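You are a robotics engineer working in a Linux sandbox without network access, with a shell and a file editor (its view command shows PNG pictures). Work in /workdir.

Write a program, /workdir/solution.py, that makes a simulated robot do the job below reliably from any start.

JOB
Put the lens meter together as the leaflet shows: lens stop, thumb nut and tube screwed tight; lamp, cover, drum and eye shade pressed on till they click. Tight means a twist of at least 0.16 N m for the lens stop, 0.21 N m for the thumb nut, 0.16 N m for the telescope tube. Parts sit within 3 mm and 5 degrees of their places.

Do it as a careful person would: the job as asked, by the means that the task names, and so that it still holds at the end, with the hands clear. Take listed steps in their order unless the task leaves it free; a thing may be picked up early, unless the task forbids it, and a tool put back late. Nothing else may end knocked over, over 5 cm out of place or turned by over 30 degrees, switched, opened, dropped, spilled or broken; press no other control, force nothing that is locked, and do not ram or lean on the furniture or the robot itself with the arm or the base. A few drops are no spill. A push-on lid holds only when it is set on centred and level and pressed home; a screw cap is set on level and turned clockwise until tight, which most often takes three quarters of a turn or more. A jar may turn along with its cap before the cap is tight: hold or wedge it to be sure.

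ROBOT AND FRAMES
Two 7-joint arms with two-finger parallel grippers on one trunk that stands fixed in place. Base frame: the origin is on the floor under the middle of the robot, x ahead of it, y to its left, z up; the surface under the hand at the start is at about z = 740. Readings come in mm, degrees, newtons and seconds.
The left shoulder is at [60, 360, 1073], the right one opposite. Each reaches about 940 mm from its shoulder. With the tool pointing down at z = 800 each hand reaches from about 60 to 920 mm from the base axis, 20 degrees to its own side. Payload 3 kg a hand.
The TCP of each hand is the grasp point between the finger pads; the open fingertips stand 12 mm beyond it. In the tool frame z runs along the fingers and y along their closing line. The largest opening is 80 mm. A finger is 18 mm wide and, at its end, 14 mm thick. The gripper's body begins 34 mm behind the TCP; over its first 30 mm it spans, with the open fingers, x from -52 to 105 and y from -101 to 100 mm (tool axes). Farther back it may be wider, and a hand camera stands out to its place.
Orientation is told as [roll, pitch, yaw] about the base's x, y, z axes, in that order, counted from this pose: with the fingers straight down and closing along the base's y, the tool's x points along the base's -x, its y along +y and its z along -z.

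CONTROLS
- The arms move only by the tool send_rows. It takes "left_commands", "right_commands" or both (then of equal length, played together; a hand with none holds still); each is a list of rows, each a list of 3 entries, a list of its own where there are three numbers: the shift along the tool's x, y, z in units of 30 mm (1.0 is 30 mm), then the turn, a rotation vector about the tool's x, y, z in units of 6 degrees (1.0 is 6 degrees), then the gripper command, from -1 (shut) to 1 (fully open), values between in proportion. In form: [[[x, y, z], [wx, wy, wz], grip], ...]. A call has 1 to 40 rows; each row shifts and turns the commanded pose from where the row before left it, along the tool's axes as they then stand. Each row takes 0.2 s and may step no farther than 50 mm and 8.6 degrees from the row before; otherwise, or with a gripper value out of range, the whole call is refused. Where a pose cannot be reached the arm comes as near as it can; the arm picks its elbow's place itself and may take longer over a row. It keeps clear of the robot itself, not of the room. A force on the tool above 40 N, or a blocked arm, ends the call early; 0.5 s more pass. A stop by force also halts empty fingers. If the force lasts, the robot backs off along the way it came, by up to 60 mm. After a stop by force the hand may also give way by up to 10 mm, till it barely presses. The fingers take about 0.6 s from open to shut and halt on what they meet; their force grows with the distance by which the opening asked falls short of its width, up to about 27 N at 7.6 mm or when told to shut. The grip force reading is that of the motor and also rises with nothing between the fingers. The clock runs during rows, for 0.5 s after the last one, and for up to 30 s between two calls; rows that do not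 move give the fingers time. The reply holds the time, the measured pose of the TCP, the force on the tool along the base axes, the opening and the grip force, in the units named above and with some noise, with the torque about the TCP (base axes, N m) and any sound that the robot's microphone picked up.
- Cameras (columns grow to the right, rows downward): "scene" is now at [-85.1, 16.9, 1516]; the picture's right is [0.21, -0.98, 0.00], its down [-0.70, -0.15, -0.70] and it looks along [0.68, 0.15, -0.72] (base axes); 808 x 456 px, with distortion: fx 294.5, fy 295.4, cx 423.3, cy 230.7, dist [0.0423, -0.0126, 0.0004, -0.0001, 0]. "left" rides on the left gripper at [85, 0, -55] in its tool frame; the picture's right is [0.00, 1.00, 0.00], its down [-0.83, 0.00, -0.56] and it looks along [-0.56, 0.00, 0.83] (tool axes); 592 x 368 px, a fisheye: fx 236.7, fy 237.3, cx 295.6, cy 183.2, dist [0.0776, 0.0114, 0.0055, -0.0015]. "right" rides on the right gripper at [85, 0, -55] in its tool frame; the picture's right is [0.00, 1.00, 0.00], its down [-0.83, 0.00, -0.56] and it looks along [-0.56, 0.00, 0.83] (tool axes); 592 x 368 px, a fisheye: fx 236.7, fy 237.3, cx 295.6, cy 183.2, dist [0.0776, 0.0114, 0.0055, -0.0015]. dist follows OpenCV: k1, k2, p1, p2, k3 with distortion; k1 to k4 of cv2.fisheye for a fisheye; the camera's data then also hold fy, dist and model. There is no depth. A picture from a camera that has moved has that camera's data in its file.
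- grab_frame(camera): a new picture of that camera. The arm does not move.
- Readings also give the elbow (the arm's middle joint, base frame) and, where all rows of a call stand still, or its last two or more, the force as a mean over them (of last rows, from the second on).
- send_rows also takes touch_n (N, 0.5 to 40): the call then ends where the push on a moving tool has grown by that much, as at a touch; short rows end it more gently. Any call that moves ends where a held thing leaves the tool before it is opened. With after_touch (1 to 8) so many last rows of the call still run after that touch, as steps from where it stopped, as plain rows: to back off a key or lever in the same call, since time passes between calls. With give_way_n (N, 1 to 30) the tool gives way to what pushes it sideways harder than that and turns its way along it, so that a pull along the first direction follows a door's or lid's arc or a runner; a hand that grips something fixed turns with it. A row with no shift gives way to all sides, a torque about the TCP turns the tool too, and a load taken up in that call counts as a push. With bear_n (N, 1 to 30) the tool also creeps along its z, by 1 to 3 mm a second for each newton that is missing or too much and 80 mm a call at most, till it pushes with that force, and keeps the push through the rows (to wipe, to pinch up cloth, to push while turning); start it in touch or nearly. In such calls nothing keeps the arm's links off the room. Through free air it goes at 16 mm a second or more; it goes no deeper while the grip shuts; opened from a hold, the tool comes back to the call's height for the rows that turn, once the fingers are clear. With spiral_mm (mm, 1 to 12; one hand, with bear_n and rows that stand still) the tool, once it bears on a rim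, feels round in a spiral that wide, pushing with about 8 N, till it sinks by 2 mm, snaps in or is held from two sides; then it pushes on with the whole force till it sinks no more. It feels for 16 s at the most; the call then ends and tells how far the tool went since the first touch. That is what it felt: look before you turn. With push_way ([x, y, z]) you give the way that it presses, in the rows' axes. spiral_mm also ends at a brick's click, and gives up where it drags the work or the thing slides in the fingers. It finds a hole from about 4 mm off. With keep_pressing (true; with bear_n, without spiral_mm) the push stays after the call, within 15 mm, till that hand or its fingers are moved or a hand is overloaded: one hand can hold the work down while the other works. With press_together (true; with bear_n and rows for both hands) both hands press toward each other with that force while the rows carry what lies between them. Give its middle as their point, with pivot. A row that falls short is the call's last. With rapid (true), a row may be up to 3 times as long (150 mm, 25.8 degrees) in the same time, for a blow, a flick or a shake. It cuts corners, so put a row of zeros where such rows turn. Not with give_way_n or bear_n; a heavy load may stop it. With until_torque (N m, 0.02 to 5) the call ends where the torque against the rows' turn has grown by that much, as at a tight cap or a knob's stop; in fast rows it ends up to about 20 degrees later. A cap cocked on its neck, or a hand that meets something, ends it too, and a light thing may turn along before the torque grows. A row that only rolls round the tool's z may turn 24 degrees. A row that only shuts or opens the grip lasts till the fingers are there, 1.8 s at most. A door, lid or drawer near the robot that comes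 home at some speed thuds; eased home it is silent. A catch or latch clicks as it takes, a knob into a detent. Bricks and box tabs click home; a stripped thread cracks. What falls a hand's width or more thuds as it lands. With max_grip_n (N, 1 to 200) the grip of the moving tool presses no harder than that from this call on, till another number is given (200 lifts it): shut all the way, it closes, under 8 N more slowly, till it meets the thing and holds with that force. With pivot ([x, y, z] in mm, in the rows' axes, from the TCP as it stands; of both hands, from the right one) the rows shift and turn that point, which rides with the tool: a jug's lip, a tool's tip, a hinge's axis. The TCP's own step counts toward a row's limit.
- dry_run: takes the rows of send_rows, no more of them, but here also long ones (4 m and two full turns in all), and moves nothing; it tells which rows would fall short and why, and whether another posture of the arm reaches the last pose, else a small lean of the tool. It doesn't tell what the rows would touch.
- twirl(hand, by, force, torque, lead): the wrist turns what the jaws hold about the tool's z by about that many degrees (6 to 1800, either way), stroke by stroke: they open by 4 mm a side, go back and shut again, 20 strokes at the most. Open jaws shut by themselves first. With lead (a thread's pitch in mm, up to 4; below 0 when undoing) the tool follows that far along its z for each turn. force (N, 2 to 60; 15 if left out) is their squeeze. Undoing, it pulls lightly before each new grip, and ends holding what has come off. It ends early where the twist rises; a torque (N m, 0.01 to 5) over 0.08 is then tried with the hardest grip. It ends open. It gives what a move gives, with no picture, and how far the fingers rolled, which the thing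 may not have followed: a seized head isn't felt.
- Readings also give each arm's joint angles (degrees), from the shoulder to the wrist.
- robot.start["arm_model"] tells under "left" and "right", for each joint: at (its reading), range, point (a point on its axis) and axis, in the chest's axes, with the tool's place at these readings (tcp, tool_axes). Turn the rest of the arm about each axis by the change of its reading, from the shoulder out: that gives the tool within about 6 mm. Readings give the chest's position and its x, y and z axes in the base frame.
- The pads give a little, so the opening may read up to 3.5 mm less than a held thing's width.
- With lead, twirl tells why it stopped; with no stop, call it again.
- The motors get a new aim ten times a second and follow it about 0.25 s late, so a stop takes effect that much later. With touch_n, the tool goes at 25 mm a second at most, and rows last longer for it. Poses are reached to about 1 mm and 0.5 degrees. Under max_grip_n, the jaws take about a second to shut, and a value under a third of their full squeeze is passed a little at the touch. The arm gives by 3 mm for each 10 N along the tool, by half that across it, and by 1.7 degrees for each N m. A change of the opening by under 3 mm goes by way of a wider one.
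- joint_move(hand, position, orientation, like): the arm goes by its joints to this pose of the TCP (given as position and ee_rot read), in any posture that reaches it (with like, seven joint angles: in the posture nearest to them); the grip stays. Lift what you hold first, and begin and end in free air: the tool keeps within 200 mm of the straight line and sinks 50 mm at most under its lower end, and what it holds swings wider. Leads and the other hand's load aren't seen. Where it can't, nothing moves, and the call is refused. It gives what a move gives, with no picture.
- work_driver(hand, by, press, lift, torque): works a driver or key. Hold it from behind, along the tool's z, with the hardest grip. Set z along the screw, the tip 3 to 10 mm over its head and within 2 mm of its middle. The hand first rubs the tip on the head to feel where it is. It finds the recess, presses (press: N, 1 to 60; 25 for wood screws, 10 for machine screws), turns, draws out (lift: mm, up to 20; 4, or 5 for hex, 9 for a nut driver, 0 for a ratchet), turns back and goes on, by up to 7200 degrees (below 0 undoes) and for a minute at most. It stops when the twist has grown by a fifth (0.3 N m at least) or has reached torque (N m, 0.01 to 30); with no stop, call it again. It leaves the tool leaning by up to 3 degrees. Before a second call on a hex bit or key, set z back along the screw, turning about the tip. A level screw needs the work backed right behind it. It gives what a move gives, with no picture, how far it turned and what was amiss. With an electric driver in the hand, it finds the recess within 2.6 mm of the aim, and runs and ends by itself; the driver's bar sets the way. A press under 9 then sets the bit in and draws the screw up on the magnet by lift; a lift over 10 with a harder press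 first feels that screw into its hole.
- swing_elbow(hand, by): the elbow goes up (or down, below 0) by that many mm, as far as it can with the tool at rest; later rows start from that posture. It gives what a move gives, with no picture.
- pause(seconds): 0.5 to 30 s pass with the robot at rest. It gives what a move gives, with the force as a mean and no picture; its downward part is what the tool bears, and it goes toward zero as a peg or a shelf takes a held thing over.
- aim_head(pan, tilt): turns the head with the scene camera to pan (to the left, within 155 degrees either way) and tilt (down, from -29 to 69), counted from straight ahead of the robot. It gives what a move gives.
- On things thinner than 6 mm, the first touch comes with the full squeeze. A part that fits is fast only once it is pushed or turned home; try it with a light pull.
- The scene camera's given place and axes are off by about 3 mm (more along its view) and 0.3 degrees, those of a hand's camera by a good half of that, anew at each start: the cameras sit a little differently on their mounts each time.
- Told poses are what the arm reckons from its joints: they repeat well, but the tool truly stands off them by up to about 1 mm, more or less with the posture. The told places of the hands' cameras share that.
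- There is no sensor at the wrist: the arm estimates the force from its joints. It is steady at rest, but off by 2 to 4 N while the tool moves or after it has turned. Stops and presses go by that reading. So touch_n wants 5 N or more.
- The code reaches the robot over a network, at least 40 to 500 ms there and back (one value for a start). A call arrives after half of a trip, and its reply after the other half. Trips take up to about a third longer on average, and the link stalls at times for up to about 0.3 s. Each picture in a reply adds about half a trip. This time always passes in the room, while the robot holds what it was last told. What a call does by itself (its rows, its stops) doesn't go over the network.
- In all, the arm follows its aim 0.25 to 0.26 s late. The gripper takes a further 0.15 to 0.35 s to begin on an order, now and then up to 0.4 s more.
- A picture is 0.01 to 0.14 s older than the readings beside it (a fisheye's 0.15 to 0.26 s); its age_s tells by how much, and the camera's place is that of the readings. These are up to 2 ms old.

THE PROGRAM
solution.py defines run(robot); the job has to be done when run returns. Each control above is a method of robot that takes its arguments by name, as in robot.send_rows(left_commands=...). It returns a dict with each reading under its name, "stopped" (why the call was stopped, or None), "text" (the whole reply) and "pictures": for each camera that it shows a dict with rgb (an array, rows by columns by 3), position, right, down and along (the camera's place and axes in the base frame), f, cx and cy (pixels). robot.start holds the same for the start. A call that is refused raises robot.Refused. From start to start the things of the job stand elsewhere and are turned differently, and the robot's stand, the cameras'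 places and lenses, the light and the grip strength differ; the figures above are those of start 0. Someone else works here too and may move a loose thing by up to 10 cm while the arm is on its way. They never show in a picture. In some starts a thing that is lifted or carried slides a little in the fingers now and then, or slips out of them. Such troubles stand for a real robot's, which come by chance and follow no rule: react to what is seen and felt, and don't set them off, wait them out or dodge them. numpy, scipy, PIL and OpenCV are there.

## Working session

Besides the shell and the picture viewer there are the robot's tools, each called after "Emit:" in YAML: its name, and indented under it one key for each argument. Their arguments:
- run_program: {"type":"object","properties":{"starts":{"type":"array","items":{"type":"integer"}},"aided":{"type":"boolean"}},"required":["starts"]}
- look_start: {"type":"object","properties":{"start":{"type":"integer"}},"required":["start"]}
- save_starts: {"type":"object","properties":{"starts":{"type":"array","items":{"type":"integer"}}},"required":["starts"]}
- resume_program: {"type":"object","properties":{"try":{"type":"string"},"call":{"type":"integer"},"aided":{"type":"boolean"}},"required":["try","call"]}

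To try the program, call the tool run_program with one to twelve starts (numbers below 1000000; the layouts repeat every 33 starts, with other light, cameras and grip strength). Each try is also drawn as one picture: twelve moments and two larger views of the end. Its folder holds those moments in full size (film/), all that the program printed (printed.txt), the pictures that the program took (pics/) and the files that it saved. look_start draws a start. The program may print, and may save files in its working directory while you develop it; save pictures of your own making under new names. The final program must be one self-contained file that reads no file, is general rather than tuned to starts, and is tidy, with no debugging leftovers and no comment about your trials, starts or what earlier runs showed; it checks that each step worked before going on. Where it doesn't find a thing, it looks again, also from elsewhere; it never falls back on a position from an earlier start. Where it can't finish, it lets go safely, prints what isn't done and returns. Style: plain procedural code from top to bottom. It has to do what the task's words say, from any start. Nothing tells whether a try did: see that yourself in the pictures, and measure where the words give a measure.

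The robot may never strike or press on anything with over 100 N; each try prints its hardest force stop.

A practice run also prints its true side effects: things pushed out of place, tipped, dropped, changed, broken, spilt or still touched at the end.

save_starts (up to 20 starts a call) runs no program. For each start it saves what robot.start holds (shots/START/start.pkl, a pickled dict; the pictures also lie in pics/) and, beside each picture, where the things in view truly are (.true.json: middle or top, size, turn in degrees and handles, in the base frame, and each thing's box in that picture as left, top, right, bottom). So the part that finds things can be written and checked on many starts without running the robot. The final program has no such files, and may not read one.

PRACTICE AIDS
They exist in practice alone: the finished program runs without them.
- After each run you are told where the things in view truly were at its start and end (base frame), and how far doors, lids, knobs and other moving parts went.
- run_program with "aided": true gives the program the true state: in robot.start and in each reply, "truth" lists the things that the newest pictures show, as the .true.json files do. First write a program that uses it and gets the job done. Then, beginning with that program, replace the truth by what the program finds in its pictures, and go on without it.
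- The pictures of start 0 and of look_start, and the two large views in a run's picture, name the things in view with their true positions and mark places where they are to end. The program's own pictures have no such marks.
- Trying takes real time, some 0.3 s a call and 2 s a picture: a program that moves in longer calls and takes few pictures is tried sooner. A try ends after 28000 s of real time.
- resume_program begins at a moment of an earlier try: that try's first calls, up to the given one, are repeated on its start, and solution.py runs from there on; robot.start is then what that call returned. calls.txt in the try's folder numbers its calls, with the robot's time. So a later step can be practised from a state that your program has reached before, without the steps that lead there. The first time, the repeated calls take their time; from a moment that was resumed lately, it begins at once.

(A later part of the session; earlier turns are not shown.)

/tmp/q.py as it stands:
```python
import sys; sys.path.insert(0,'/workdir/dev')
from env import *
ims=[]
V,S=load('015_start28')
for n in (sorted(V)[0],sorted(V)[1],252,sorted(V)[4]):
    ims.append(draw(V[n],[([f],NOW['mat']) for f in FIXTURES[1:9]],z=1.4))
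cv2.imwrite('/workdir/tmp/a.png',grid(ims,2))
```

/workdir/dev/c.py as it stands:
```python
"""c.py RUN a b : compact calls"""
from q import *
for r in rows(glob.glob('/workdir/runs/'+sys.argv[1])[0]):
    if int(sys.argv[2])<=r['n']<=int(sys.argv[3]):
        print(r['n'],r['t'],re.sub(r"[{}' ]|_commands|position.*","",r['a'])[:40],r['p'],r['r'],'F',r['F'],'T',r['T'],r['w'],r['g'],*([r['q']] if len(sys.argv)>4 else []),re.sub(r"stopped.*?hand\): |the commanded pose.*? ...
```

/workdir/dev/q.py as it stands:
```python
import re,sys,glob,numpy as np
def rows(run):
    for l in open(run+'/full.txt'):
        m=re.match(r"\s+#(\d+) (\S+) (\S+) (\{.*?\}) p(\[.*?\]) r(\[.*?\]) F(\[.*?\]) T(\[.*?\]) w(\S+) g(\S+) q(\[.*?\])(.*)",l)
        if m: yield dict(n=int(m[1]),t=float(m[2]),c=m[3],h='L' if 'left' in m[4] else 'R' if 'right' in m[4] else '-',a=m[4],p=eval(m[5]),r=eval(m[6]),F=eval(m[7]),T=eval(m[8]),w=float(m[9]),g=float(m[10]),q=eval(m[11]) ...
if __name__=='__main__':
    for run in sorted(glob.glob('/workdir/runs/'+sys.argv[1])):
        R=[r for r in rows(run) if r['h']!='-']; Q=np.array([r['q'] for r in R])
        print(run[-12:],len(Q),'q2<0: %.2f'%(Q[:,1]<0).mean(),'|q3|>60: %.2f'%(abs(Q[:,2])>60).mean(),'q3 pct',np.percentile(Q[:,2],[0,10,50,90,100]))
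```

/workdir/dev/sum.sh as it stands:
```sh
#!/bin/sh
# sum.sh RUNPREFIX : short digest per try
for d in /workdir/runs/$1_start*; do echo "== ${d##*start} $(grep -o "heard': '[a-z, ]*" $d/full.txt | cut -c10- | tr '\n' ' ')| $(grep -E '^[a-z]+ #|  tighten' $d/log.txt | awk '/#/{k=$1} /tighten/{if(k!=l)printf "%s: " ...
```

Emit:
run_program:
  starts: [150,161,154,147,157,162,143,153,146,155,138,160]

```text
start 150: the program ran to its end; ended at 1035 s after 653 calls; force stops 0; side effects: none; picture: runs/029_start150/film.png
truly, at the start (base frame, mm): meter base middle [678.0, -22.0, 823.0], turned -87.0 degrees; battery middle [566.0, 212.0, 764.0], turned -29.0 degrees; battery middle [523.0, 66.0, 764.0], turned 110.0 degrees; axis wheel middle [523.0, -32.0, 746.0], turned 65.0 degrees; marker pad middle [658.0, 341.0, 747.0], turned -17.0 degrees; lens table middle [868.0, 229.0, 749.0], turned 147.0 degrees; marker arm middle [664.0, -129.0, 750.0], turned -90.0 degrees; marker pin middle [746.0, 86.0, 753.0], turned 85.0 degrees; marker pin middle [612.0, -163.0, 753.0], turned -131.0 degrees; marker pin middle [574.0, 283.0, 753.0], turned 160.0 degrees; telescope bridge middle [577.0, -236.0, 753.0], turned -90.0 degrees; eyepiece middle [681.0, -183.0, 756.0], turned -7.0 degrees; battery cover middle [610.0, 130.0, 751.0], turned 56.0 degrees; target lamp middle [639.0, 266.0, 752.0], turned 54.0 degrees; lens stop middle [810.0, 113.0, 762.0], turned -7.0 degrees; power drum middle [656.0, 212.0, 750.0], turned -145.0 degrees
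truly, at the end (base frame, mm): meter base middle [679.0, -22.0, 823.0], turned -88.0 degrees; axis wheel middle [673.0, -22.0, 786.0], turned 67.0 degrees; marker pad middle [640.0, -81.0, 787.0], turned -88.0 degrees; lens table middle [709.0, -21.0, 837.0], turned 92.0 degrees; marker arm middle [653.0, -81.0, 821.0], turned -88.0 degrees; marker pin middle [620.0, -81.0, 823.0], turned 174.0 degrees; marker pin middle [639.0, -81.0, 824.0], turned -179.0 degrees; marker pin middle [658.0, -80.0, 824.0], turned 162.0 degrees; telescope bridge middle [713.0, -21.0, 878.0], turned -88.0 degrees; eyepiece middle [672.0, -22.0, 913.0], turned -46.0 degrees; battery cover middle [609.0, 19.0, 792.0], turned 92.0 degrees; lens stop middle [672.0, -22.0, 815.0], turned 26.0 degrees; power drum middle [666.0, 32.0, 790.0], turned 167.0 degrees; thumb nut middle [750.0, -19.0, 898.0], turned -82.0 degrees; telescope tube middle [672.0, -22.0, 889.0], turned -4.0 degrees; eye shade middle [672.0, -22.0, 931.0], turned -28.0 degrees
All done.

start 161: the program ran to its end; ended at 1338 s after 705 calls; force stops 0; side effects: none; picture: runs/029_start161/film.png
truly, at the start (base frame, mm): meter base middle [632.0, -63.0, 823.0], turned -91.0 degrees; battery middle [735.0, 220.0, 764.0], turned 111.0 degrees; battery middle [488.0, -143.0, 764.0], turned -7.0 degrees; axis wheel middle [552.0, 105.0, 746.0], turned 143.0 degrees; marker pad middle [787.0, 231.0, 747.0], turned -34.0 degrees; lens table middle [804.0, 58.0, 749.0], turned 16.0 degrees; marker arm middle [578.0, -210.0, 750.0], turned -94.0 degrees; marker pin middle [666.0, -185.0, 753.0], turned 122.0 degrees; marker pin middle [499.0, 16.0, 753.0], turned -92.0 degrees; marker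 pin middle [715.0, -171.0, 753.0], turned 18.0 degrees; telescope bridge middle [619.0, -375.0, 753.0], turned 159.0 degrees; eyepiece middle [472.0, -346.0, 756.0], turned 175.0 degrees; battery cover middle [708.0, 125.0, 751.0], turned 172.0 degrees; target lamp middle [481.0, -20.0, 752.0], turned -140.0 degrees; lens stop middle [552.0, 235.0, 762.0], turned 148.0 degrees; power drum middle [667.0, 193.0, 750.0], turned 140.0 degrees
truly, at the end (base frame, mm): meter base middle [632.0, -63.0, 823.0], turned -91.0 degrees; axis wheel middle [625.0, -63.0, 786.0], turned 151.0 degrees; marker pad middle [589.0, -121.0, 787.0], turned -91.0 degrees; lens table middle [662.0, -64.0, 837.0], turned -91.0 degrees; marker arm middle [603.0, -121.0, 821.0], turned -91.0 degrees; marker pin middle [607.0, -121.0, 824.0], turned 51.0 degrees; marker pin middle [588.0, -120.0, 824.0], turned 137.0 degrees; marker pin middle [570.0, -120.0, 823.0], turned -85.0 degrees; telescope bridge middle [666.0, -64.0, 878.0], turned -91.0 degrees; eyepiece middle [625.0, -64.0, 913.0], turned -157.0 degrees; battery cover middle [564.0, -19.0, 792.0], turned -92.0 degrees; lens stop middle [625.0, -63.0, 815.0], turned 126.0 degrees; power drum middle [622.0, -9.0, 790.0], turned 68.0 degrees; thumb nut middle [703.0, -65.0, 898.0], turned -22.0 degrees; telescope tube middle [626.0, -63.0, 889.0], turned 83.0 degrees; eye shade middle [625.0, -64.0, 931.0], turned -78.0 degrees
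Setback: the battery slipped.
All done.

start 154: the program ran to its end; ended at 1541 s after 804 calls; force stops 1, the hardest at 40 N; side effects: none; picture: runs/029_start154/film.png
truly, at the start (base frame, mm): meter base middle [527.0, -356.0, 823.0], turned 96.0 degrees; battery middle [540.0, -96.0, 764.0], turned -84.0 degrees; battery middle [644.0, -232.0, 764.0], turned -153.0 degrees; axis wheel middle [517.0, -486.0, 746.0], turned -88.0 degrees; marker pad middle [756.0, -26.0, 747.0], turned -18.0 degrees; lens table middle [691.0, -114.0, 749.0], turned 146.0 degrees; marker arm middle [689.0, -346.0, 750.0], turned -177.0 degrees; marker pin middle [582.0, -103.0, 753.0], turned 85.0 degrees; marker pin middle [636.0, -177.0, 753.0], turned -113.0 degrees; marker pin middle [469.0, -29.0, 753.0], turned -47.0 degrees; telescope bridge middle [585.0, -574.0, 753.0], turned -95.0 degrees; eyepiece middle [683.0, -693.0, 756.0], turned 45.0 degrees; battery cover middle [452.0, -564.0, 751.0], turned 121.0 degrees; target lamp middle [571.0, -238.0, 752.0], turned -58.0 degrees; lens stop middle [528.0, -46.0, 762.0], turned 20.0 degrees; power drum middle [754.0, -246.0, 750.0], turned 155.0 degrees
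truly, at the end (base frame, mm): meter base middle [524.0, -357.0, 823.0], turned 94.0 degrees; axis wheel middle [530.0, -356.0, 786.0], turned -34.0 degrees; marker pad middle [561.0, -297.0, 787.0], turned 94.0 degrees; lens table middle [494.0, -358.0, 837.0], turned 94.0 degrees; marker arm middle [548.0, -297.0, 821.0], turned 94.0 degrees; marker pin middle [562.0, -296.0, 824.0], turned 60.0 degrees; marker pin middle [543.0, -297.0, 824.0], turned -73.0 degrees; marker pin middle [581.0, -295.0, 823.0], turned -141.0 degrees; telescope bridge middle [490.0, -359.0, 878.0], turned 94.0 degrees; eyepiece middle [530.0, -356.0, 913.0], turned 130.0 degrees; battery cover middle [595.0, -395.0, 792.0], turned -86.0 degrees; lens stop middle [531.0, -356.0, 815.0], turned 34.0 degrees; power drum middle [538.0, -410.0, 790.0], turned 26.0 degrees; thumb nut middle [453.0, -361.0, 898.0], turned -97.0 degrees; telescope tube middle [530.0, -357.0, 889.0], turned 154.0 degrees; eye shade middle [530.0, -356.0, 931.0], turned -45.0 degrees
Setback: the eyepiece slipped.
Setback: the eyepiece slipped.
All done.

start 147: the program ran to its end; ended at 1221 s after 636 calls; force stops 0; side effects: none; picture: runs/029_start147/film.png
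truly, at the start (base frame, mm): meter base middle [640.0, -113.0, 823.0], turned -91.0 degrees; battery middle [701.0, 123.0, 764.0], turned 50.0 degrees; battery middle [544.0, 216.0, 764.0], turned 127.0 degrees; axis wheel middle [764.0, 38.0, 746.0], turned -8.0 degrees; marker pad middle [499.0, -53.0, 747.0], turned 59.0 degrees; lens table middle [811.0, 153.0, 749.0], turned -159.0 degrees; marker arm middle [704.0, -378.0, 750.0], turned -95.0 degrees; marker pin middle [632.0, 6.0, 753.0], turned 126.0 degrees; marker pin middle [585.0, 236.0, 753.0], turned -154.0 degrees; marker pin middle [689.0, 186.0, 753.0], turned -91.0 degrees; telescope bridge middle [616.0, -474.0, 753.0], turned 11.0 degrees; eyepiece middle [493.0, -428.0, 756.0], turned -94.0 degrees; battery cover middle [622.0, 50.0, 751.0], turned -171.0 degrees; target lamp middle [650.0, 171.0, 752.0], turned -176.0 degrees; lens stop middle [578.0, 167.0, 762.0], turned -18.0 degrees; power drum middle [695.0, -282.0, 750.0], turned 134.0 degrees
truly, at the end (base frame, mm): meter base middle [640.0, -113.0, 823.0], turned -91.0 degrees; axis wheel middle [632.0, -112.0, 786.0], turned 27.0 degrees; marker pad middle [597.0, -170.0, 787.0], turned 89.0 degrees; lens table middle [670.0, -113.0, 837.0], turned 89.0 degrees; marker arm middle [611.0, -170.0, 821.0], turned -91.0 degrees; marker pin middle [577.0, -169.0, 823.0], turned -153.0 degrees; marker pin middle [596.0, -170.0, 824.0], turned -144.0 degrees; marker pin middle [615.0, -170.0, 824.0], turned -103.0 degrees; telescope bridge middle [673.0, -113.0, 878.0], turned -91.0 degrees; eyepiece middle [627.0, -113.0, 921.0], turned -61.0 degrees; battery cover middle [572.0, -68.0, 792.0], turned -91.0 degrees; lens stop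 middle [633.0, -112.0, 815.0], turned -18.0 degrees; power drum middle [630.0, -58.0, 790.0], turned -77.0 degrees; thumb nut middle [711.0, -114.0, 898.0], turned 146.0 degrees; telescope tube middle [632.0, -113.0, 889.0], turned 174.0 degrees; eye shade middle [618.0, -114.0, 936.0], turned 135.0 degrees
Setback: the wheel slipped.
All done.

start 157: the program ran to its end; ended at 1372 s after 649 calls; force stops 0; side effects: none; picture: runs/029_start157/film.png
truly, at the start (base frame, mm): meter base middle [714.0, -10.0, 823.0], turned -90.0 degrees; battery middle [764.0, 112.0, 764.0], turned -39.0 degrees; battery middle [536.0, -75.0, 764.0], turned 1.0 degrees; axis wheel middle [653.0, 222.0, 746.0], turned -115.0 degrees; marker pad middle [847.0, 132.0, 747.0], turned 33.0 degrees; lens table middle [836.0, 257.0, 749.0], turned -125.0 degrees; marker arm middle [651.0, -149.0, 750.0], turned 67.0 degrees; marker pin middle [560.0, 19.0, 753.0], turned 178.0 degrees; marker pin middle [545.0, -45.0, 753.0], turned -80.0 degrees; telescope bridge middle [614.0, -240.0, 753.0], turned -102.0 degrees; eyepiece middle [640.0, -417.0, 756.0], turned 173.0 degrees; battery cover middle [697.0, 150.0, 751.0], turned 174.0 degrees; target lamp middle [705.0, 329.0, 752.0], turned -47.0 degrees; lens stop middle [760.0, 243.0, 762.0], turned -36.0 degrees; power drum middle [761.0, 162.0, 750.0], turned -90.0 degrees; thumb nut middle [789.0, -141.0, 747.0], turned 46.0 degrees
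truly, at the end (base frame, mm): meter base middle [714.0, -10.0, 823.0], turned -90.0 degrees; axis wheel middle [707.0, -10.0, 786.0], turned -127.0 degrees; marker pad middle [672.0, -68.0, 787.0], turned 90.0 degrees; lens table middle [744.0, -10.0, 837.0], turned 90.0 degrees; marker arm middle [686.0, -67.0, 821.0], turned -90.0 degrees; marker pin middle [672.0, -67.0, 824.0], turned 169.0 degrees; marker pin middle [691.0, -67.0, 824.0], turned -49.0 degrees; telescope bridge middle [747.0, -10.0, 878.0], turned -90.0 degrees; eyepiece middle [707.0, -10.0, 913.0], turned -148.0 degrees; battery cover middle [645.0, 34.0, 792.0], turned -90.0 degrees; lens stop middle [707.0, -10.0, 815.0], turned -57.0 degrees; power drum middle [703.0, 44.0, 790.0], turned -90.0 degrees; thumb nut middle [785.0, -10.0, 898.0], turned 46.0 degrees; telescope tube middle [706.0, -10.0, 889.0], turned 158.0 degrees; eye shade middle [707.0, -10.0, 931.0], turned 143.0 degrees; hand nut middle [573.0, 610.0, 878.0], turned -90.0 degrees
All done.

start 162: the program ran to its end; ended at 1183 s after 609 calls; force stops 0; side effects: none; picture: runs/029_start162/film.png
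truly, at the start (base frame, mm): meter base middle [614.0, 40.0, 823.0], turned -90.0 degrees; battery middle [738.0, 269.0, 764.0], turned -24.0 degrees; battery middle [542.0, 347.0, 764.0], turned 86.0 degrees; axis wheel middle [585.0, 286.0, 746.0], turned 33.0 degrees; marker pad middle [556.0, 188.0, 747.0], turned 16.0 degrees; lens table middle [782.0, 129.0, 749.0], turned 12.0 degrees; marker arm middle [475.0, -94.0, 750.0], turned 24.0 degrees; marker pin middle [461.0, 127.0, 753.0], turned -29.0 degrees; marker pin middle [714.0, 332.0, 753.0], turned 78.0 degrees; marker pin middle [468.0, 10.0, 753.0], turned 138.0 degrees; telescope bridge middle [549.0, -193.0, 753.0], turned -88.0 degrees; eyepiece middle [501.0, -270.0, 756.0], turned 30.0 degrees; battery cover middle [649.0, 173.0, 751.0], turned 155.0 degrees; target lamp middle [420.0, 272.0, 752.0], turned 146.0 degrees; lens stop middle [801.0, 254.0, 762.0], turned -71.0 degrees; power drum middle [467.0, 74.0, 750.0], turned -117.0 degrees
truly, at the end (base frame, mm): meter base middle [614.0, 40.0, 823.0], turned -90.0 degrees; axis wheel middle [607.0, 40.0, 786.0], turned 153.0 degrees; marker pad middle [571.0, -18.0, 787.0], turned 90.0 degrees; lens table middle [644.0, 40.0, 837.0], turned -90.0 degrees; marker arm middle [586.0, -18.0, 821.0], turned -90.0 degrees; marker pin middle [552.0, -18.0, 823.0], turned 51.0 degrees; marker pin middle [571.0, -18.0, 824.0], turned 38.0 degrees; marker pin middle [590.0, -17.0, 824.0], turned 129.0 degrees; telescope bridge middle [647.0, 40.0, 878.0], turned -90.0 degrees; eyepiece middle [607.0, 41.0, 913.0], turned 59.0 degrees; battery cover middle [545.0, 83.0, 792.0], turned -90.0 degrees; lens stop middle [607.0, 40.0, 815.0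], turned -92.0 degrees; power drum middle [603.0, 94.0, 790.0], turned -147.0 degrees; thumb nut middle [685.0, 40.0, 898.0], turned -29.0 degrees; telescope tube middle [607.0, 41.0, 889.0], turned -149.0 degrees; eye shade middle [607.0, 41.0, 931.0], turned -72.0 degrees
All done.

start 143: the program ran to its end; ended at 1333 s after 705 calls; force stops 0; side effects: none; picture: runs/029_start143/film.png
truly, at the start (base frame, mm): meter base middle [511.0, 233.0, 823.0], turned -89.0 degrees; battery middle [533.0, 347.0, 764.0], turned -175.0 degrees; battery middle [504.0, 431.0, 764.0], turned 54.0 degrees; axis wheel middle [353.0, 213.0, 746.0], turned 180.0 degrees; marker pad middle [601.0, 497.0, 747.0], turned -115.0 degrees; lens table middle [709.0, 458.0, 749.0], turned 120.0 degrees; marker arm middle [495.0, 94.0, 750.0], turned -94.0 degrees; marker pin middle [317.0, 328.0, 753.0], turned -34.0 degrees; marker pin middle [542.0, 411.0, 753.0], turned -8.0 degrees; telescope bridge middle [487.0, 21.0, 753.0], turned 81.0 degrees; eyepiece middle [366.0, -5.0, 756.0], turned 37.0 degrees; battery cover middle [444.0, 501.0, 751.0], turned 95.0 degrees; target lamp middle [385.0, 140.0, 752.0], turned 105.0 degrees; lens stop middle [454.0, 393.0, 762.0], turned -154.0 degrees; power drum middle [608.0, 110.0, 750.0], turned 169.0 degrees; thumb nut middle [408.0, -143.0, 747.0], turned -15.0 degrees
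truly, at the end (base frame, mm): meter base middle [511.0, 233.0, 823.0], turned -89.0 degrees; axis wheel middle [504.0, 232.0, 786.0], turned 129.0 degrees; marker pad middle [470.0, 175.0, 787.0], turned -89.0 degrees; lens table middle [541.0, 233.0, 837.0], turned 91.0 degrees; marker arm middle [484.0, 174.0, 821.0], turned -89.0 degrees; marker pin middle [489.0, 175.0, 824.0], turned -74.0 degrees; marker pin middle [450.0, 173.0, 823.0], turned 2.0 degrees; marker pin middle [470.0, 174.0, 824.0], turned -37.0 degrees; telescope bridge middle [544.0, 233.0, 878.0], turned -89.0 degrees; eyepiece middle [503.0, 233.0, 913.0], turned 38.0 degrees; battery cover middle [441.0, 274.0, 792.0], turned 91.0 degrees; lens stop middle [504.0, 233.0, 815.0], turned -43.0 degrees; power drum middle [499.0, 286.0, 790.0], turned 140.0 degrees; thumb nut middle [582.0, 234.0, 898.0], turned -24.0 degrees; telescope tube middle [504.0, 233.0, 889.0], turned 169.0 degrees; eye shade middle [503.0, 233.0, 931.0], turned -149.0 degrees
All done.

start 153: the program ran to its end; ended at 1188 s after 654 calls; force stops 0; side effects: none; picture: runs/029_start153/film.png
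truly, at the start (base frame, mm): meter base middle [640.0, -147.0, 823.0], turned -90.0 degrees; battery middle [860.0, -71.0, 764.0], turned 64.0 degrees; battery middle [430.0, 139.0, 764.0], turned -117.0 degrees; axis wheel middle [578.0, 28.0, 746.0], turned -158.0 degrees; marker pad middle [713.0, -20.0, 747.0], turned 32.0 degrees; lens table middle [834.0, 79.0, 749.0], turned 69.0 degrees; marker arm middle [636.0, -423.0, 750.0], turned 173.0 degrees; marker pin middle [510.0, -60.0, 753.0], turned 65.0 degrees; marker pin middle [527.0, 176.0, 753.0], turned 90.0 degrees; marker pin middle [671.0, -338.0, 753.0], turned 51.0 degrees; telescope bridge middle [501.0, -370.0, 753.0], turned -89.0 degrees; eyepiece middle [546.0, -272.0, 756.0], turned 150.0 degrees; battery cover middle [459.0, -123.0, 751.0], turned -17.0 degrees; target lamp middle [555.0, 98.0, 752.0], turned 53.0 degrees; lens stop middle [636.0, 155.0, 762.0], turned -95.0 degrees; power drum middle [800.0, -62.0, 750.0], turned 108.0 degrees
truly, at the end (base frame, mm): meter base middle [640.0, -147.0, 823.0], turned -90.0 degrees; axis wheel middle [633.0, -147.0, 786.0], turned -107.0 degrees; marker pad middle [598.0, -205.0, 787.0], turned 90.0 degrees; lens table middle [670.0, -147.0, 837.0], turned 90.0 degrees; marker arm middle [612.0, -205.0, 821.0], turned -90.0 degrees; marker pin middle [579.0, -205.0, 823.0], turned -75.0 degrees; marker pin middle [617.0, -205.0, 824.0], turned 48.0 degrees; marker pin middle [598.0, -205.0, 824.0], turned 100.0 degrees; telescope bridge middle [674.0, -147.0, 878.0], turned -90.0 degrees; eyepiece middle [633.0, -147.0, 913.0], turned 142.0 degrees; battery cover middle [571.0, -104.0, 792.0], turned 90.0 degrees; lens stop middle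 [633.0, -147.0, 815.0], turned -133.0 degrees; power drum middle [629.0, -93.0, 790.0], turned 148.0 degrees; thumb nut middle [711.0, -147.0, 898.0], turned 41.0 degrees; telescope tube middle [633.0, -147.0, 889.0], turned 2.0 degrees; eye shade middle [633.0, -147.0, 931.0], turned -124.0 degrees
All done.

start 146: the program ran to its end; ended at 1263 s after 717 calls; force stops 0; side effects: none; picture: runs/029_start146/film.png
truly, at the start (base frame, mm): meter base middle [630.0, -167.0, 823.0], turned -89.0 degrees; battery middle [498.0, -76.0, 764.0], turned 8.0 degrees; battery middle [713.0, 60.0, 764.0], turned -113.0 degrees; axis wheel middle [810.0, -45.0, 746.0], turned 166.0 degrees; marker pad middle [721.0, 197.0, 747.0], turned 78.0 degrees; lens table middle [631.0, 146.0, 749.0], turned 168.0 degrees; marker arm middle [465.0, -284.0, 750.0], turned 48.0 degrees; marker pin middle [672.0, 104.0, 753.0], turned -143.0 degrees; marker pin middle [633.0, 10.0, 753.0], turned -147.0 degrees; marker pin middle [509.0, 56.0, 753.0], turned 41.0 degrees; telescope bridge middle [546.0, -378.0, 753.0], turned -94.0 degrees; eyepiece middle [576.0, -473.0, 756.0], turned -88.0 degrees; battery cover middle [452.0, -207.0, 751.0], turned -171.0 degrees; target lamp middle [832.0, 70.0, 752.0], turned 10.0 degrees; lens stop middle [577.0, 46.0, 762.0], turned 135.0 degrees; power drum middle [453.0, -144.0, 750.0], turned -59.0 degrees
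truly, at the end (base frame, mm): meter base middle [629.0, -167.0, 823.0], turned -89.0 degrees; axis wheel middle [623.0, -167.0, 786.0], turned 177.0 degrees; marker pad middle [588.0, -225.0, 787.0], turned -89.0 degrees; lens table middle [660.0, -166.0, 837.0], turned 91.0 degrees; marker arm middle [602.0, -225.0, 821.0], turned -89.0 degrees; marker pin middle [607.0, -225.0, 824.0], turned -176.0 degrees; marker pin middle [588.0, -225.0, 824.0], turned -176.0 degrees; marker pin middle [569.0, -225.0, 823.0], turned 39.0 degrees; telescope bridge middle [663.0, -166.0, 878.0], turned -89.0 degrees; eyepiece middle [622.0, -166.0, 913.0], turned -173.0 degrees; battery cover middle [560.0, -125.0, 792.0], turned -88.0 degrees; lens stop middle [622.0, -167.0, 815.0], turned 137.0 degrees; power drum middle [617.0, -113.0, 790.0], turned -78.0 degrees; thumb nut middle [700.0, -165.0, 898.0], turned -155.0 degrees; telescope tube middle [622.0, -166.0, 889.0], turned 88.0 degrees; eye shade middle [622.0, -166.0, 931.0], turned -128.0 degrees
Setback: the pad slipped.
Setback: the eyepiece slipped.
All done.

start 155: the program ran to its end; ended at 1236 s after 709 calls; force stops 0; side effects: none; picture: runs/029_start155/film.png
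truly, at the start (base frame, mm): meter base middle [604.0, 34.0, 823.0], turned -92.0 degrees; battery middle [611.0, 218.0, 764.0], turned -171.0 degrees; battery middle [675.0, 322.0, 764.0], turned -165.0 degrees; axis wheel middle [551.0, 279.0, 746.0], turned 2.0 degrees; marker pad middle [736.0, 191.0, 747.0], turned 93.0 degrees; lens table middle [576.0, 351.0, 749.0], turned -175.0 degrees; marker arm middle [646.0, -230.0, 750.0], turned 90.0 degrees; marker pin middle [635.0, 182.0, 753.0], turned -130.0 degrees; marker pin middle [670.0, 239.0, 753.0], turned -103.0 degrees; marker pin middle [549.0, -90.0, 753.0], turned -178.0 degrees; telescope bridge middle [500.0, -182.0, 753.0], turned -67.0 degrees; eyepiece middle [505.0, -83.0, 756.0], turned 76.0 degrees; battery cover middle [561.0, 162.0, 751.0], turned -87.0 degrees; target lamp middle [439.0, 320.0, 752.0], turned 147.0 degrees; lens stop middle [450.0, 104.0, 762.0], turned -62.0 degrees; power drum middle [822.0, 132.0, 750.0], turned -77.0 degrees
truly, at the end (base frame, mm): meter base middle [606.0, 35.0, 823.0], turned -94.0 degrees; axis wheel middle [600.0, 35.0, 786.0], turned -13.0 degrees; marker pad middle [561.0, -20.0, 787.0], turned 86.0 degrees; lens table middle [636.0, 32.0, 837.0], turned 87.0 degrees; marker arm middle [574.0, -21.0, 821.0], turned -94.0 degrees; marker pin middle [561.0, -20.0, 824.0], turned -56.0 degrees; marker pin middle [580.0, -21.0, 824.0], turned -106.0 degrees; marker pin middle [542.0, -19.0, 823.0], turned 127.0 degrees; telescope bridge middle [639.0, 32.0, 878.0], turned -94.0 degrees; eyepiece middle [599.0, 35.0, 913.0], turned 22.0 degrees; battery cover middle [540.0, 82.0, 792.0], turned -94.0 degrees; lens stop middle [599.0,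 35.0, 815.0], turned -45.0 degrees; power drum middle [599.0, 89.0, 790.0], turned -61.0 degrees; thumb nut middle [677.0, 30.0, 898.0], turned 112.0 degrees; telescope tube middle [599.0, 34.0, 889.0], turned -14.0 degrees; eye shade middle [599.0, 35.0, 931.0], turned -117.0 degrees
Setback: the battery slipped.
All done.

start 138: the program ran to its end; ended at 1595 s after 864 calls; force stops 0; side effects: none; picture: runs/029_start138/film.png
truly, at the start (base frame, mm): meter base middle [616.0, -343.0, 823.0], turned 91.0 degrees; battery middle [602.0, -79.0, 764.0], turned 174.0 degrees; battery middle [698.0, -224.0, 764.0], turned 174.0 degrees; axis wheel middle [760.0, -187.0, 746.0], turned -173.0 degrees; marker pad middle [778.0, -12.0, 747.0], turned 69.0 degrees; lens table middle [535.0, -85.0, 749.0], turned 66.0 degrees; marker arm middle [464.0, -418.0, 750.0], turned -146.0 degrees; marker pin middle [521.0, -231.0, 753.0], turned 140.0 degrees; marker pin middle [487.0, -308.0, 753.0], turned 13.0 degrees; marker pin middle [618.0, -132.0, 753.0], turned -121.0 degrees; telescope bridge middle [607.0, -587.0, 753.0], turned 177.0 degrees; eyepiece middle [613.0, -697.0, 756.0], turned 140.0 degrees; battery cover middle [569.0, -208.0, 751.0], turned -113.0 degrees; target lamp middle [709.0, -49.0, 752.0], turned -89.0 degrees; lens stop middle [607.0, -21.0, 762.0], turned -79.0 degrees; power drum middle [635.0, -189.0, 750.0], turned -111.0 degrees
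truly, at the end (base frame, mm): meter base middle [614.0, -343.0, 823.0], turned 90.0 degrees; axis wheel middle [620.0, -343.0, 786.0], turned 47.0 degrees; marker pad middle [655.0, -286.0, 787.0], turned 90.0 degrees; lens table middle [583.0, -342.0, 837.0], turned -90.0 degrees; marker arm middle [642.0, -285.0, 821.0], turned 90.0 degrees; marker pin middle [655.0, -286.0, 824.0], turned 163.0 degrees; marker pin middle [674.0, -285.0, 823.0], turned -148.0 degrees; marker pin middle [637.0, -286.0, 824.0], turned -151.0 degrees; telescope bridge middle [580.0, -343.0, 878.0], turned 90.0 degrees; eyepiece middle [620.0, -343.0, 913.0], turned 170.0 degrees; battery cover middle [682.0, -386.0, 792.0], turned -90.0 degrees; lens stop middle [621.0, -343.0, 815.0], turned -158.0 degrees; power drum middle [624.0, -397.0, 790.0], turned 128.0 degrees; thumb nut middle [543.0, -343.0, 898.0], turned 39.0 degrees; telescope tube middle [620.0, -343.0, 889.0], turned -129.0 degrees; eye shade middle [620.0, -343.0, 931.0], turned 1.0 degrees
Setback: the table sits askew in the fingers.
Setback: the pad slipped.
Setback: the bridge slipped.
All done.

start 160: the program ran to its end; ended at 1039 s after 630 calls; force stops 0; side effects: none; picture: runs/029_start160/film.png
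truly, at the start (base frame, mm): meter base middle [628.0, -11.0, 823.0], turned -98.0 degrees; battery middle [505.0, 370.0, 764.0], turned 159.0 degrees; battery middle [469.0, 15.0, 764.0], turned -86.0 degrees; axis wheel middle [655.0, 166.0, 746.0], turned 149.0 degrees; marker pad middle [717.0, 284.0, 747.0], turned -104.0 degrees; lens table middle [714.0, 346.0, 749.0], turned 167.0 degrees; marker arm middle [489.0, -335.0, 750.0], turned 62.0 degrees; marker pin middle [609.0, 248.0, 753.0], turned -95.0 degrees; marker pin middle [651.0, 229.0, 753.0], turned 21.0 degrees; marker pin middle [540.0, 197.0, 753.0], turned 111.0 degrees; telescope bridge middle [625.0, -162.0, 753.0], turned -87.0 degrees; eyepiece middle [449.0, -177.0, 756.0], turned -11.0 degrees; battery cover middle [439.0, 64.0, 751.0], turned 11.0 degrees; target lamp middle [465.0, 374.0, 752.0], turned -18.0 degrees; lens stop middle [597.0, 352.0, 762.0], turned 176.0 degrees; power drum middle [799.0, 262.0, 750.0], turned 72.0 degrees
truly, at the end (base frame, mm): meter base middle [628.0, -11.0, 823.0], turned -98.0 degrees; axis wheel middle [620.0, -9.0, 786.0], turned -90.0 degrees; marker pad middle [578.0, -62.0, 787.0], turned -98.0 degrees; lens table middle [658.0, -15.0, 837.0], turned -98.0 degrees; marker arm middle [591.0, -64.0, 821.0], turned -98.0 degrees; marker pin middle [559.0, -60.0, 823.0], turned -113.0 degrees; marker pin middle [577.0, -62.0, 824.0], turned 24.0 degrees; marker pin middle [596.0, -65.0, 824.0], turned 25.0 degrees; telescope bridge middle [660.0, -16.0, 878.0], turned -98.0 degrees; eyepiece middle [620.0, -10.0, 913.0], turned 1.0 degrees; battery cover middle [566.0, 42.0, 792.0], turned 81.0 degrees; lens stop middle [621.0, -10.0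, 815.0], turned 138.0 degrees; power drum middle [625.0, 44.0, 790.0], turned 13.0 degrees; thumb nut middle [698.0, -21.0, 898.0], turned 38.0 degrees; telescope tube middle [620.0, -10.0, 889.0], turned -13.0 degrees; eye shade middle [620.0, -10.0, 931.0], turned -1.0 degrees
Setback: the tube is not where it was.
All done.
```

```bash
cd /workdir; sh dev/sum.sh 029; grep -h "^leaflet" runs/029*/log.txt; grep -c "by feel" runs/029*/log.txt
```

```text
== 138 snap snap snap thud thud snap | stop: 0.51 nut: 0.25s 0.16s tube: 0.45  | g27.7
     lamp:  spiral [-1.29 -0.02 -0.04]
     battery:  SLID 10.0 0.41 0.64
     table:SETBACK 294 the table sits askew in the fingers
     pad:SETBACK 369 the pad slipped
     pad:  spiral [-1.74 -0.51 -0.08]
     arm:  SLID 2.0 0.53 0.82
     arm:  spiral [-0.86 -0.52 -1.96]
     bridge:SETBACK 547 the bridge slipped
== 143 snap snap snap snap | stop: 0.73 nut: 0.34 0.21s tube: 0.91  | g40.8
== 146 snap snap snap thud thud snap | stop: 0.82 nut: 0.27s tube: 0.46  | g45.9
     pad:SETBACK 278 the pad slipped
     nut:  spiral [-0.85 -0.33 -0.24]
     eyepiece:SETBACK 611 the eyepiece slipped
== 147 snap snap snap snap | stop: 0.64 nut: 0.38s tube: 0.46  | g34.7
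     wheel:SETBACK 88 the wheel slipped
     shade:  spiral [2.46 0.16 1.01]
== 150 snap snap snap snap | stop: 0.65 nut: 0.17s 0.19s tube: 0.66  | g23.6
     drum:  spiral [-0.32  1.01  1.53]
== 153 snap snap snap snap | stop: 0.71 nut: 0.25s tube: 0.59  | g36.1
     drum:  spiral [ 0.62 -0.1   0.6 ]
     nut:  spiral [-0.35 -0.12  0.11]
     eyepiece:  SLID 1.5 0.45 0.65
== 154 snap snap snap thud thud snap | stop: 0.44 nut: 0.17s 0.2s tube: 0.58  | g28.9
     pad:  spiral [-1.   -0.76  0.18]
     bridge:  spiral [-2.01 -0.96  0.79]
     nut:    #520 the force on the tool passed its limit at 40 N (the readings are from after the s
     eyepiece:SETBACK 627 the eyepiece slipped
     eyepiece:SETBACK 701 the eyepiece slipped
== 155 snap snap snap snap | stop: 0.37 nut: 0.2s 0.17s tube: 0.33  | g21.9
     battery:SETBACK 72 the battery slipped
     cover:  SLID 1.5 0.61 0.86
== 157 snap snap snap snap | stop: 0.62 nut: 0.23s tube: 0.76  | g39.8
     pin:  spiral [ 1.56  1.59 -2.3 ]
== 160 snap snap snap snap | stop: 0.46 nut: 0.25s tube: 0.72  | g38.6
     cover:  SLID 2.5 0.45 0.76
     drum:  spiral [0.01 1.41 1.22]
     tube:SETBACK 483 the tube is not where it was
== 161 snap snap snap snap | stop: 0.54 nut: 0.18s tube: 0.72  | g34.9
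     battery:SETBACK 69 the battery slipped
== 162 snap snap snap snap | stop: 0.67 nut: 0.23s tube: 0.52  | g44.6
     nut:  spiral [-0.5  -0.63  0.08]
leaflet 0.65 [ 160.18 -187.27] 1.3
leaflet 0.61 [ 179.52 -170.73] 0.1
leaflet 0.58 [ 180.8  -171.44] 0.2
leaflet 0.5 [ 181.41 -110.67] -0.2
leaflet 0.6 [ 180.66 -170.59] 0.3
leaflet 0.61 [ 180.41 -171.12] 0.1
leaflet 0.59 [ 169.01 -168.  ] 3.6
leaflet 0.63 [ 140.29 -191.1 ] 0.1
leaflet 0.56 [ 180.69 -171.14] 0.1
leaflet 0.55 [ 180.13 -185.67] -1.0
leaflet 0.52 [ 179.12 -144.95] 0.6
leaflet 0.62 [ 167.65 -197.99] 2.0
runs/029_start138/log.txt:0
runs/029_start143/log.txt:3
runs/029_start146/log.txt:2
runs/029_start147/log.txt:0
runs/029_start150/log.txt:0
runs/029_start153/log.txt:4
runs/029_start154/log.txt:2
runs/029_start155/log.txt:0
runs/029_start157/log.txt:0
runs/029_start160/log.txt:3
runs/029_start161/log.txt:0
runs/029_start162/log.txt:1
```

```bash
cd /workdir; sed -n '/^eyepiece #/,$p' runs/029_start147/log.txt; n=$(grep -o '^shade #[0-9]*' runs/029_start147/log.txt | tr -dc 0-9); python dev/c.py 029_start147 $((n+10)) 636 | cut -c1-260
```

```text
eyepiece #586 t=1124.6 right pitch 0->-0 yaw -10->19 w29.6 cost 0.0  
  above 0.72 [0.79 0.46]
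  near 0.69 [-0.02  0.15]
  width 28.7 off [-1.02 -0.46  0.51] [-0.1 -0.1  0.2]
  in hand 0.7 [-0.16 -0.03 -0.21] 0.0 28.7
  base 0.78 [ 0.41 -0.21 -0.46] [ 0.01 -0.01  0.07]
    #601 touch; line 
  down [0.13 0.87 0.42] [-1.2 -0.3  0.4]  
  seated 0.75 0.75 [ 0.7  0.7 -1. ]
shade #605 t=1155.4 right pitch 0->-0 yaw -10->19 w38 cost 0.2  
  above 0.77 [1.77 0.08]
  near 0.52 [ 0.3  -0.08]
  width 34.2 off [-0.13 -0.41 -0.11] [-0.1  0.   0.1]
  in hand 0.57 [ 0.27 -0.05  0.37] -0.0 33.7
  base 0.8 [-0.56 -0.08  0.14] [ 0.04 -0.08 -0.01]
    #620 touch; line 
  down [-0.34 -0.14  4.61] [-0.9  0.2  1.4]  
    #621 it sank and bears again, or is held from two sides; the commanded pose is now the measured one {'the right tool went since the first touch': [2.6, 0.3, -3.3], 'heard': 'snap'}
  spiral [2.46 0.16 1.01]
  seated 0.35 0.35 [-0.7 -0.7 -3. ]
RESULT [] 0
END real 1764 cpu 85 clock 1220.4 calls 636 pics 110
617 1176.4 right:20 [632.5, -113.9, 955.1] [0.2, -0.2, 18.6] F [0.4, -0.8, 0.3] T [0.13, -0.29, -0.2] 33.7 32.2   
619 1178.6 right:3 [633.0, -113.6, 946.3] [0.2, -0.2, 18.6] F [-0.2, -0.9, 0.2] T [0.13, -0.23, -0.23] 33.7 32.4   
620 1180.4 right:4,touch_n:7 [632.4, -113.4, 944.8] [0.2, -0.1, 18.6] F [-0.9, 0.2, 1.4] T [0.05, -0.12, 0.13] 33.7 32.4  ~~; ~ 
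621 1184.2 right:5,bear_n:8,spiral_mm:3,push_way:[0 [635.0, -113.2, 941.1] [0.1, -1.0, 19.0] F [1.7, 1.4, -0.5] T [-0.02, -0.32, 0.02] 33.7 32.5  ~it sank and bears again, or is held from two sides; ~ {'the right tool went since the fi
622 1185.1 hand:right, [635.2, -113.1, 941.2] [0.1, -1.0, 19.0] F [0.0, 0.6, 0.0] T [-0.02, -0.22, 0.03] 33.7 32.4   
623 1186.1 hand:right, [635.2, -113.1, 941.2] [0.0, -1.0, 19.0] F [0.2, 0.6, -0.3] T [-0.01, -0.23, 0.03] 33.7 32.0   
624 1187.7 right:2 [635.2, -113.1, 941.2] [0.0, -0.9, 19.0] F [-0.9, 0.2, -0.5] T [0.04, -0.12, 0.01] 41.7 0.0   
625 1189.3 right:4 [635.0, -113.0, 981.6] [0.1, -1.0, 19.0] F [0.8, -0.6, -1.7] T [0.15, 0.02, -0.04] 41.7 0.0   
628 1196.7 right:28 [458.8, -835.2, 1038.8] [0.3, -0.1, -5.1] F [0.8, 1.4, 0.7] T [-0.07, 0.15, 0.07] 41.7 0.1   
629 1199.2 left:8 [406.8, 773.9, 1069.3] [0.1, -0.1, 5.1] F [3.4, -0.2, 0.7] T [0.06, 0.26, -0.12] 16.8 0.0   
630 1202.8 hand:left, [407.4, 773.0, 1070.1] [0.1, 0.1, 5.1] F [1.6, -2.4, 0.1] T [0.31, 0.01, -0.05] 16.8 0.0   
632 1204.1 left:1 [407.3, 773.1, 1070.2] [0.1, 0.1, 5.1] F [1.5, -2.5, 0.2] T [0.32, -0.01, -0.06] 16.8 0.0   
633 1211.5 left:33 [617.7, -113.1, 1031.7] [0.2, -0.3, -39.9] F [1.1, 1.0, 0.5] T [-0.05, 0.17, 0.08] 80.1 0.1   
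636 1220.4 left:36 [461.2, 835.5, 1040.6] [0.0, 0.2, 4.7] F [2.8, 1.8, -0.9] T [-0.12, 0.13, -0.12] 80.1 0.0   
```

```bash
cd /workdir && cat dev/v.py; cd dev; python v.py 029_start147 'eyepiece (hold|done)|shade' 300 4
```

```text
"""v.py RUN pattern [size cols] -> tmp/a.png of recorded overlays;  pattern '#12,13' = raw views"""
import sys,glob,pickle,re,cv2,numpy as np
from env import grid,lab,load
V,S=load(sys.argv[1])
size=int(sys.argv[3]) if len(sys.argv)>3 else 240; cols=int(sys.argv[4]) if len(sys.argv)>4 else 6
ims=[]
if sys.argv[2][0]=='#':
    for n in map(int,sys.argv[2][1:].split(',')):
        n=min(V,key=lambda k:abs(k-n)); ims.append(lab(cv2.resize(np.uint8(V[n]['rgb'])[::-1,::-1,::-1],None,fx=size/592,fy=size/592,interpolation=cv2.INTER_CUBIC),n))
for n,tag,uv,last,items in S:
    if not re.search(sys.argv[2],f'{n} {tag}'): continue
    rgb=np.uint8(V[n]['rgb'])
    c,r=((last.min(0)+last.max(0))/2,np.ptp(last,axis=0).max()/2+25) if len(last) else (np.array([296,184]),184)
    z=size/2/r; M=np.array([[-z,0,size/2+z*c[0]],[0,-z,size/2+z*c[1]]])
    im=cv2.warpAffine(rgb[...,::-1],M,(size,size),flags=cv2.INTER_CUBIC)
    for u in uv@M[:,:2].T+M[:,2]: cv2.circle(im,tuple((u*16).astype(int)),7,(255,0,255),-1,cv2.LINE_AA,4)
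    ims.append(lab(im,f'{n} {tag}'))
cv2.imwrite('/workdir/tmp/a.png',grid(ims,min(cols,len(ims))))
```

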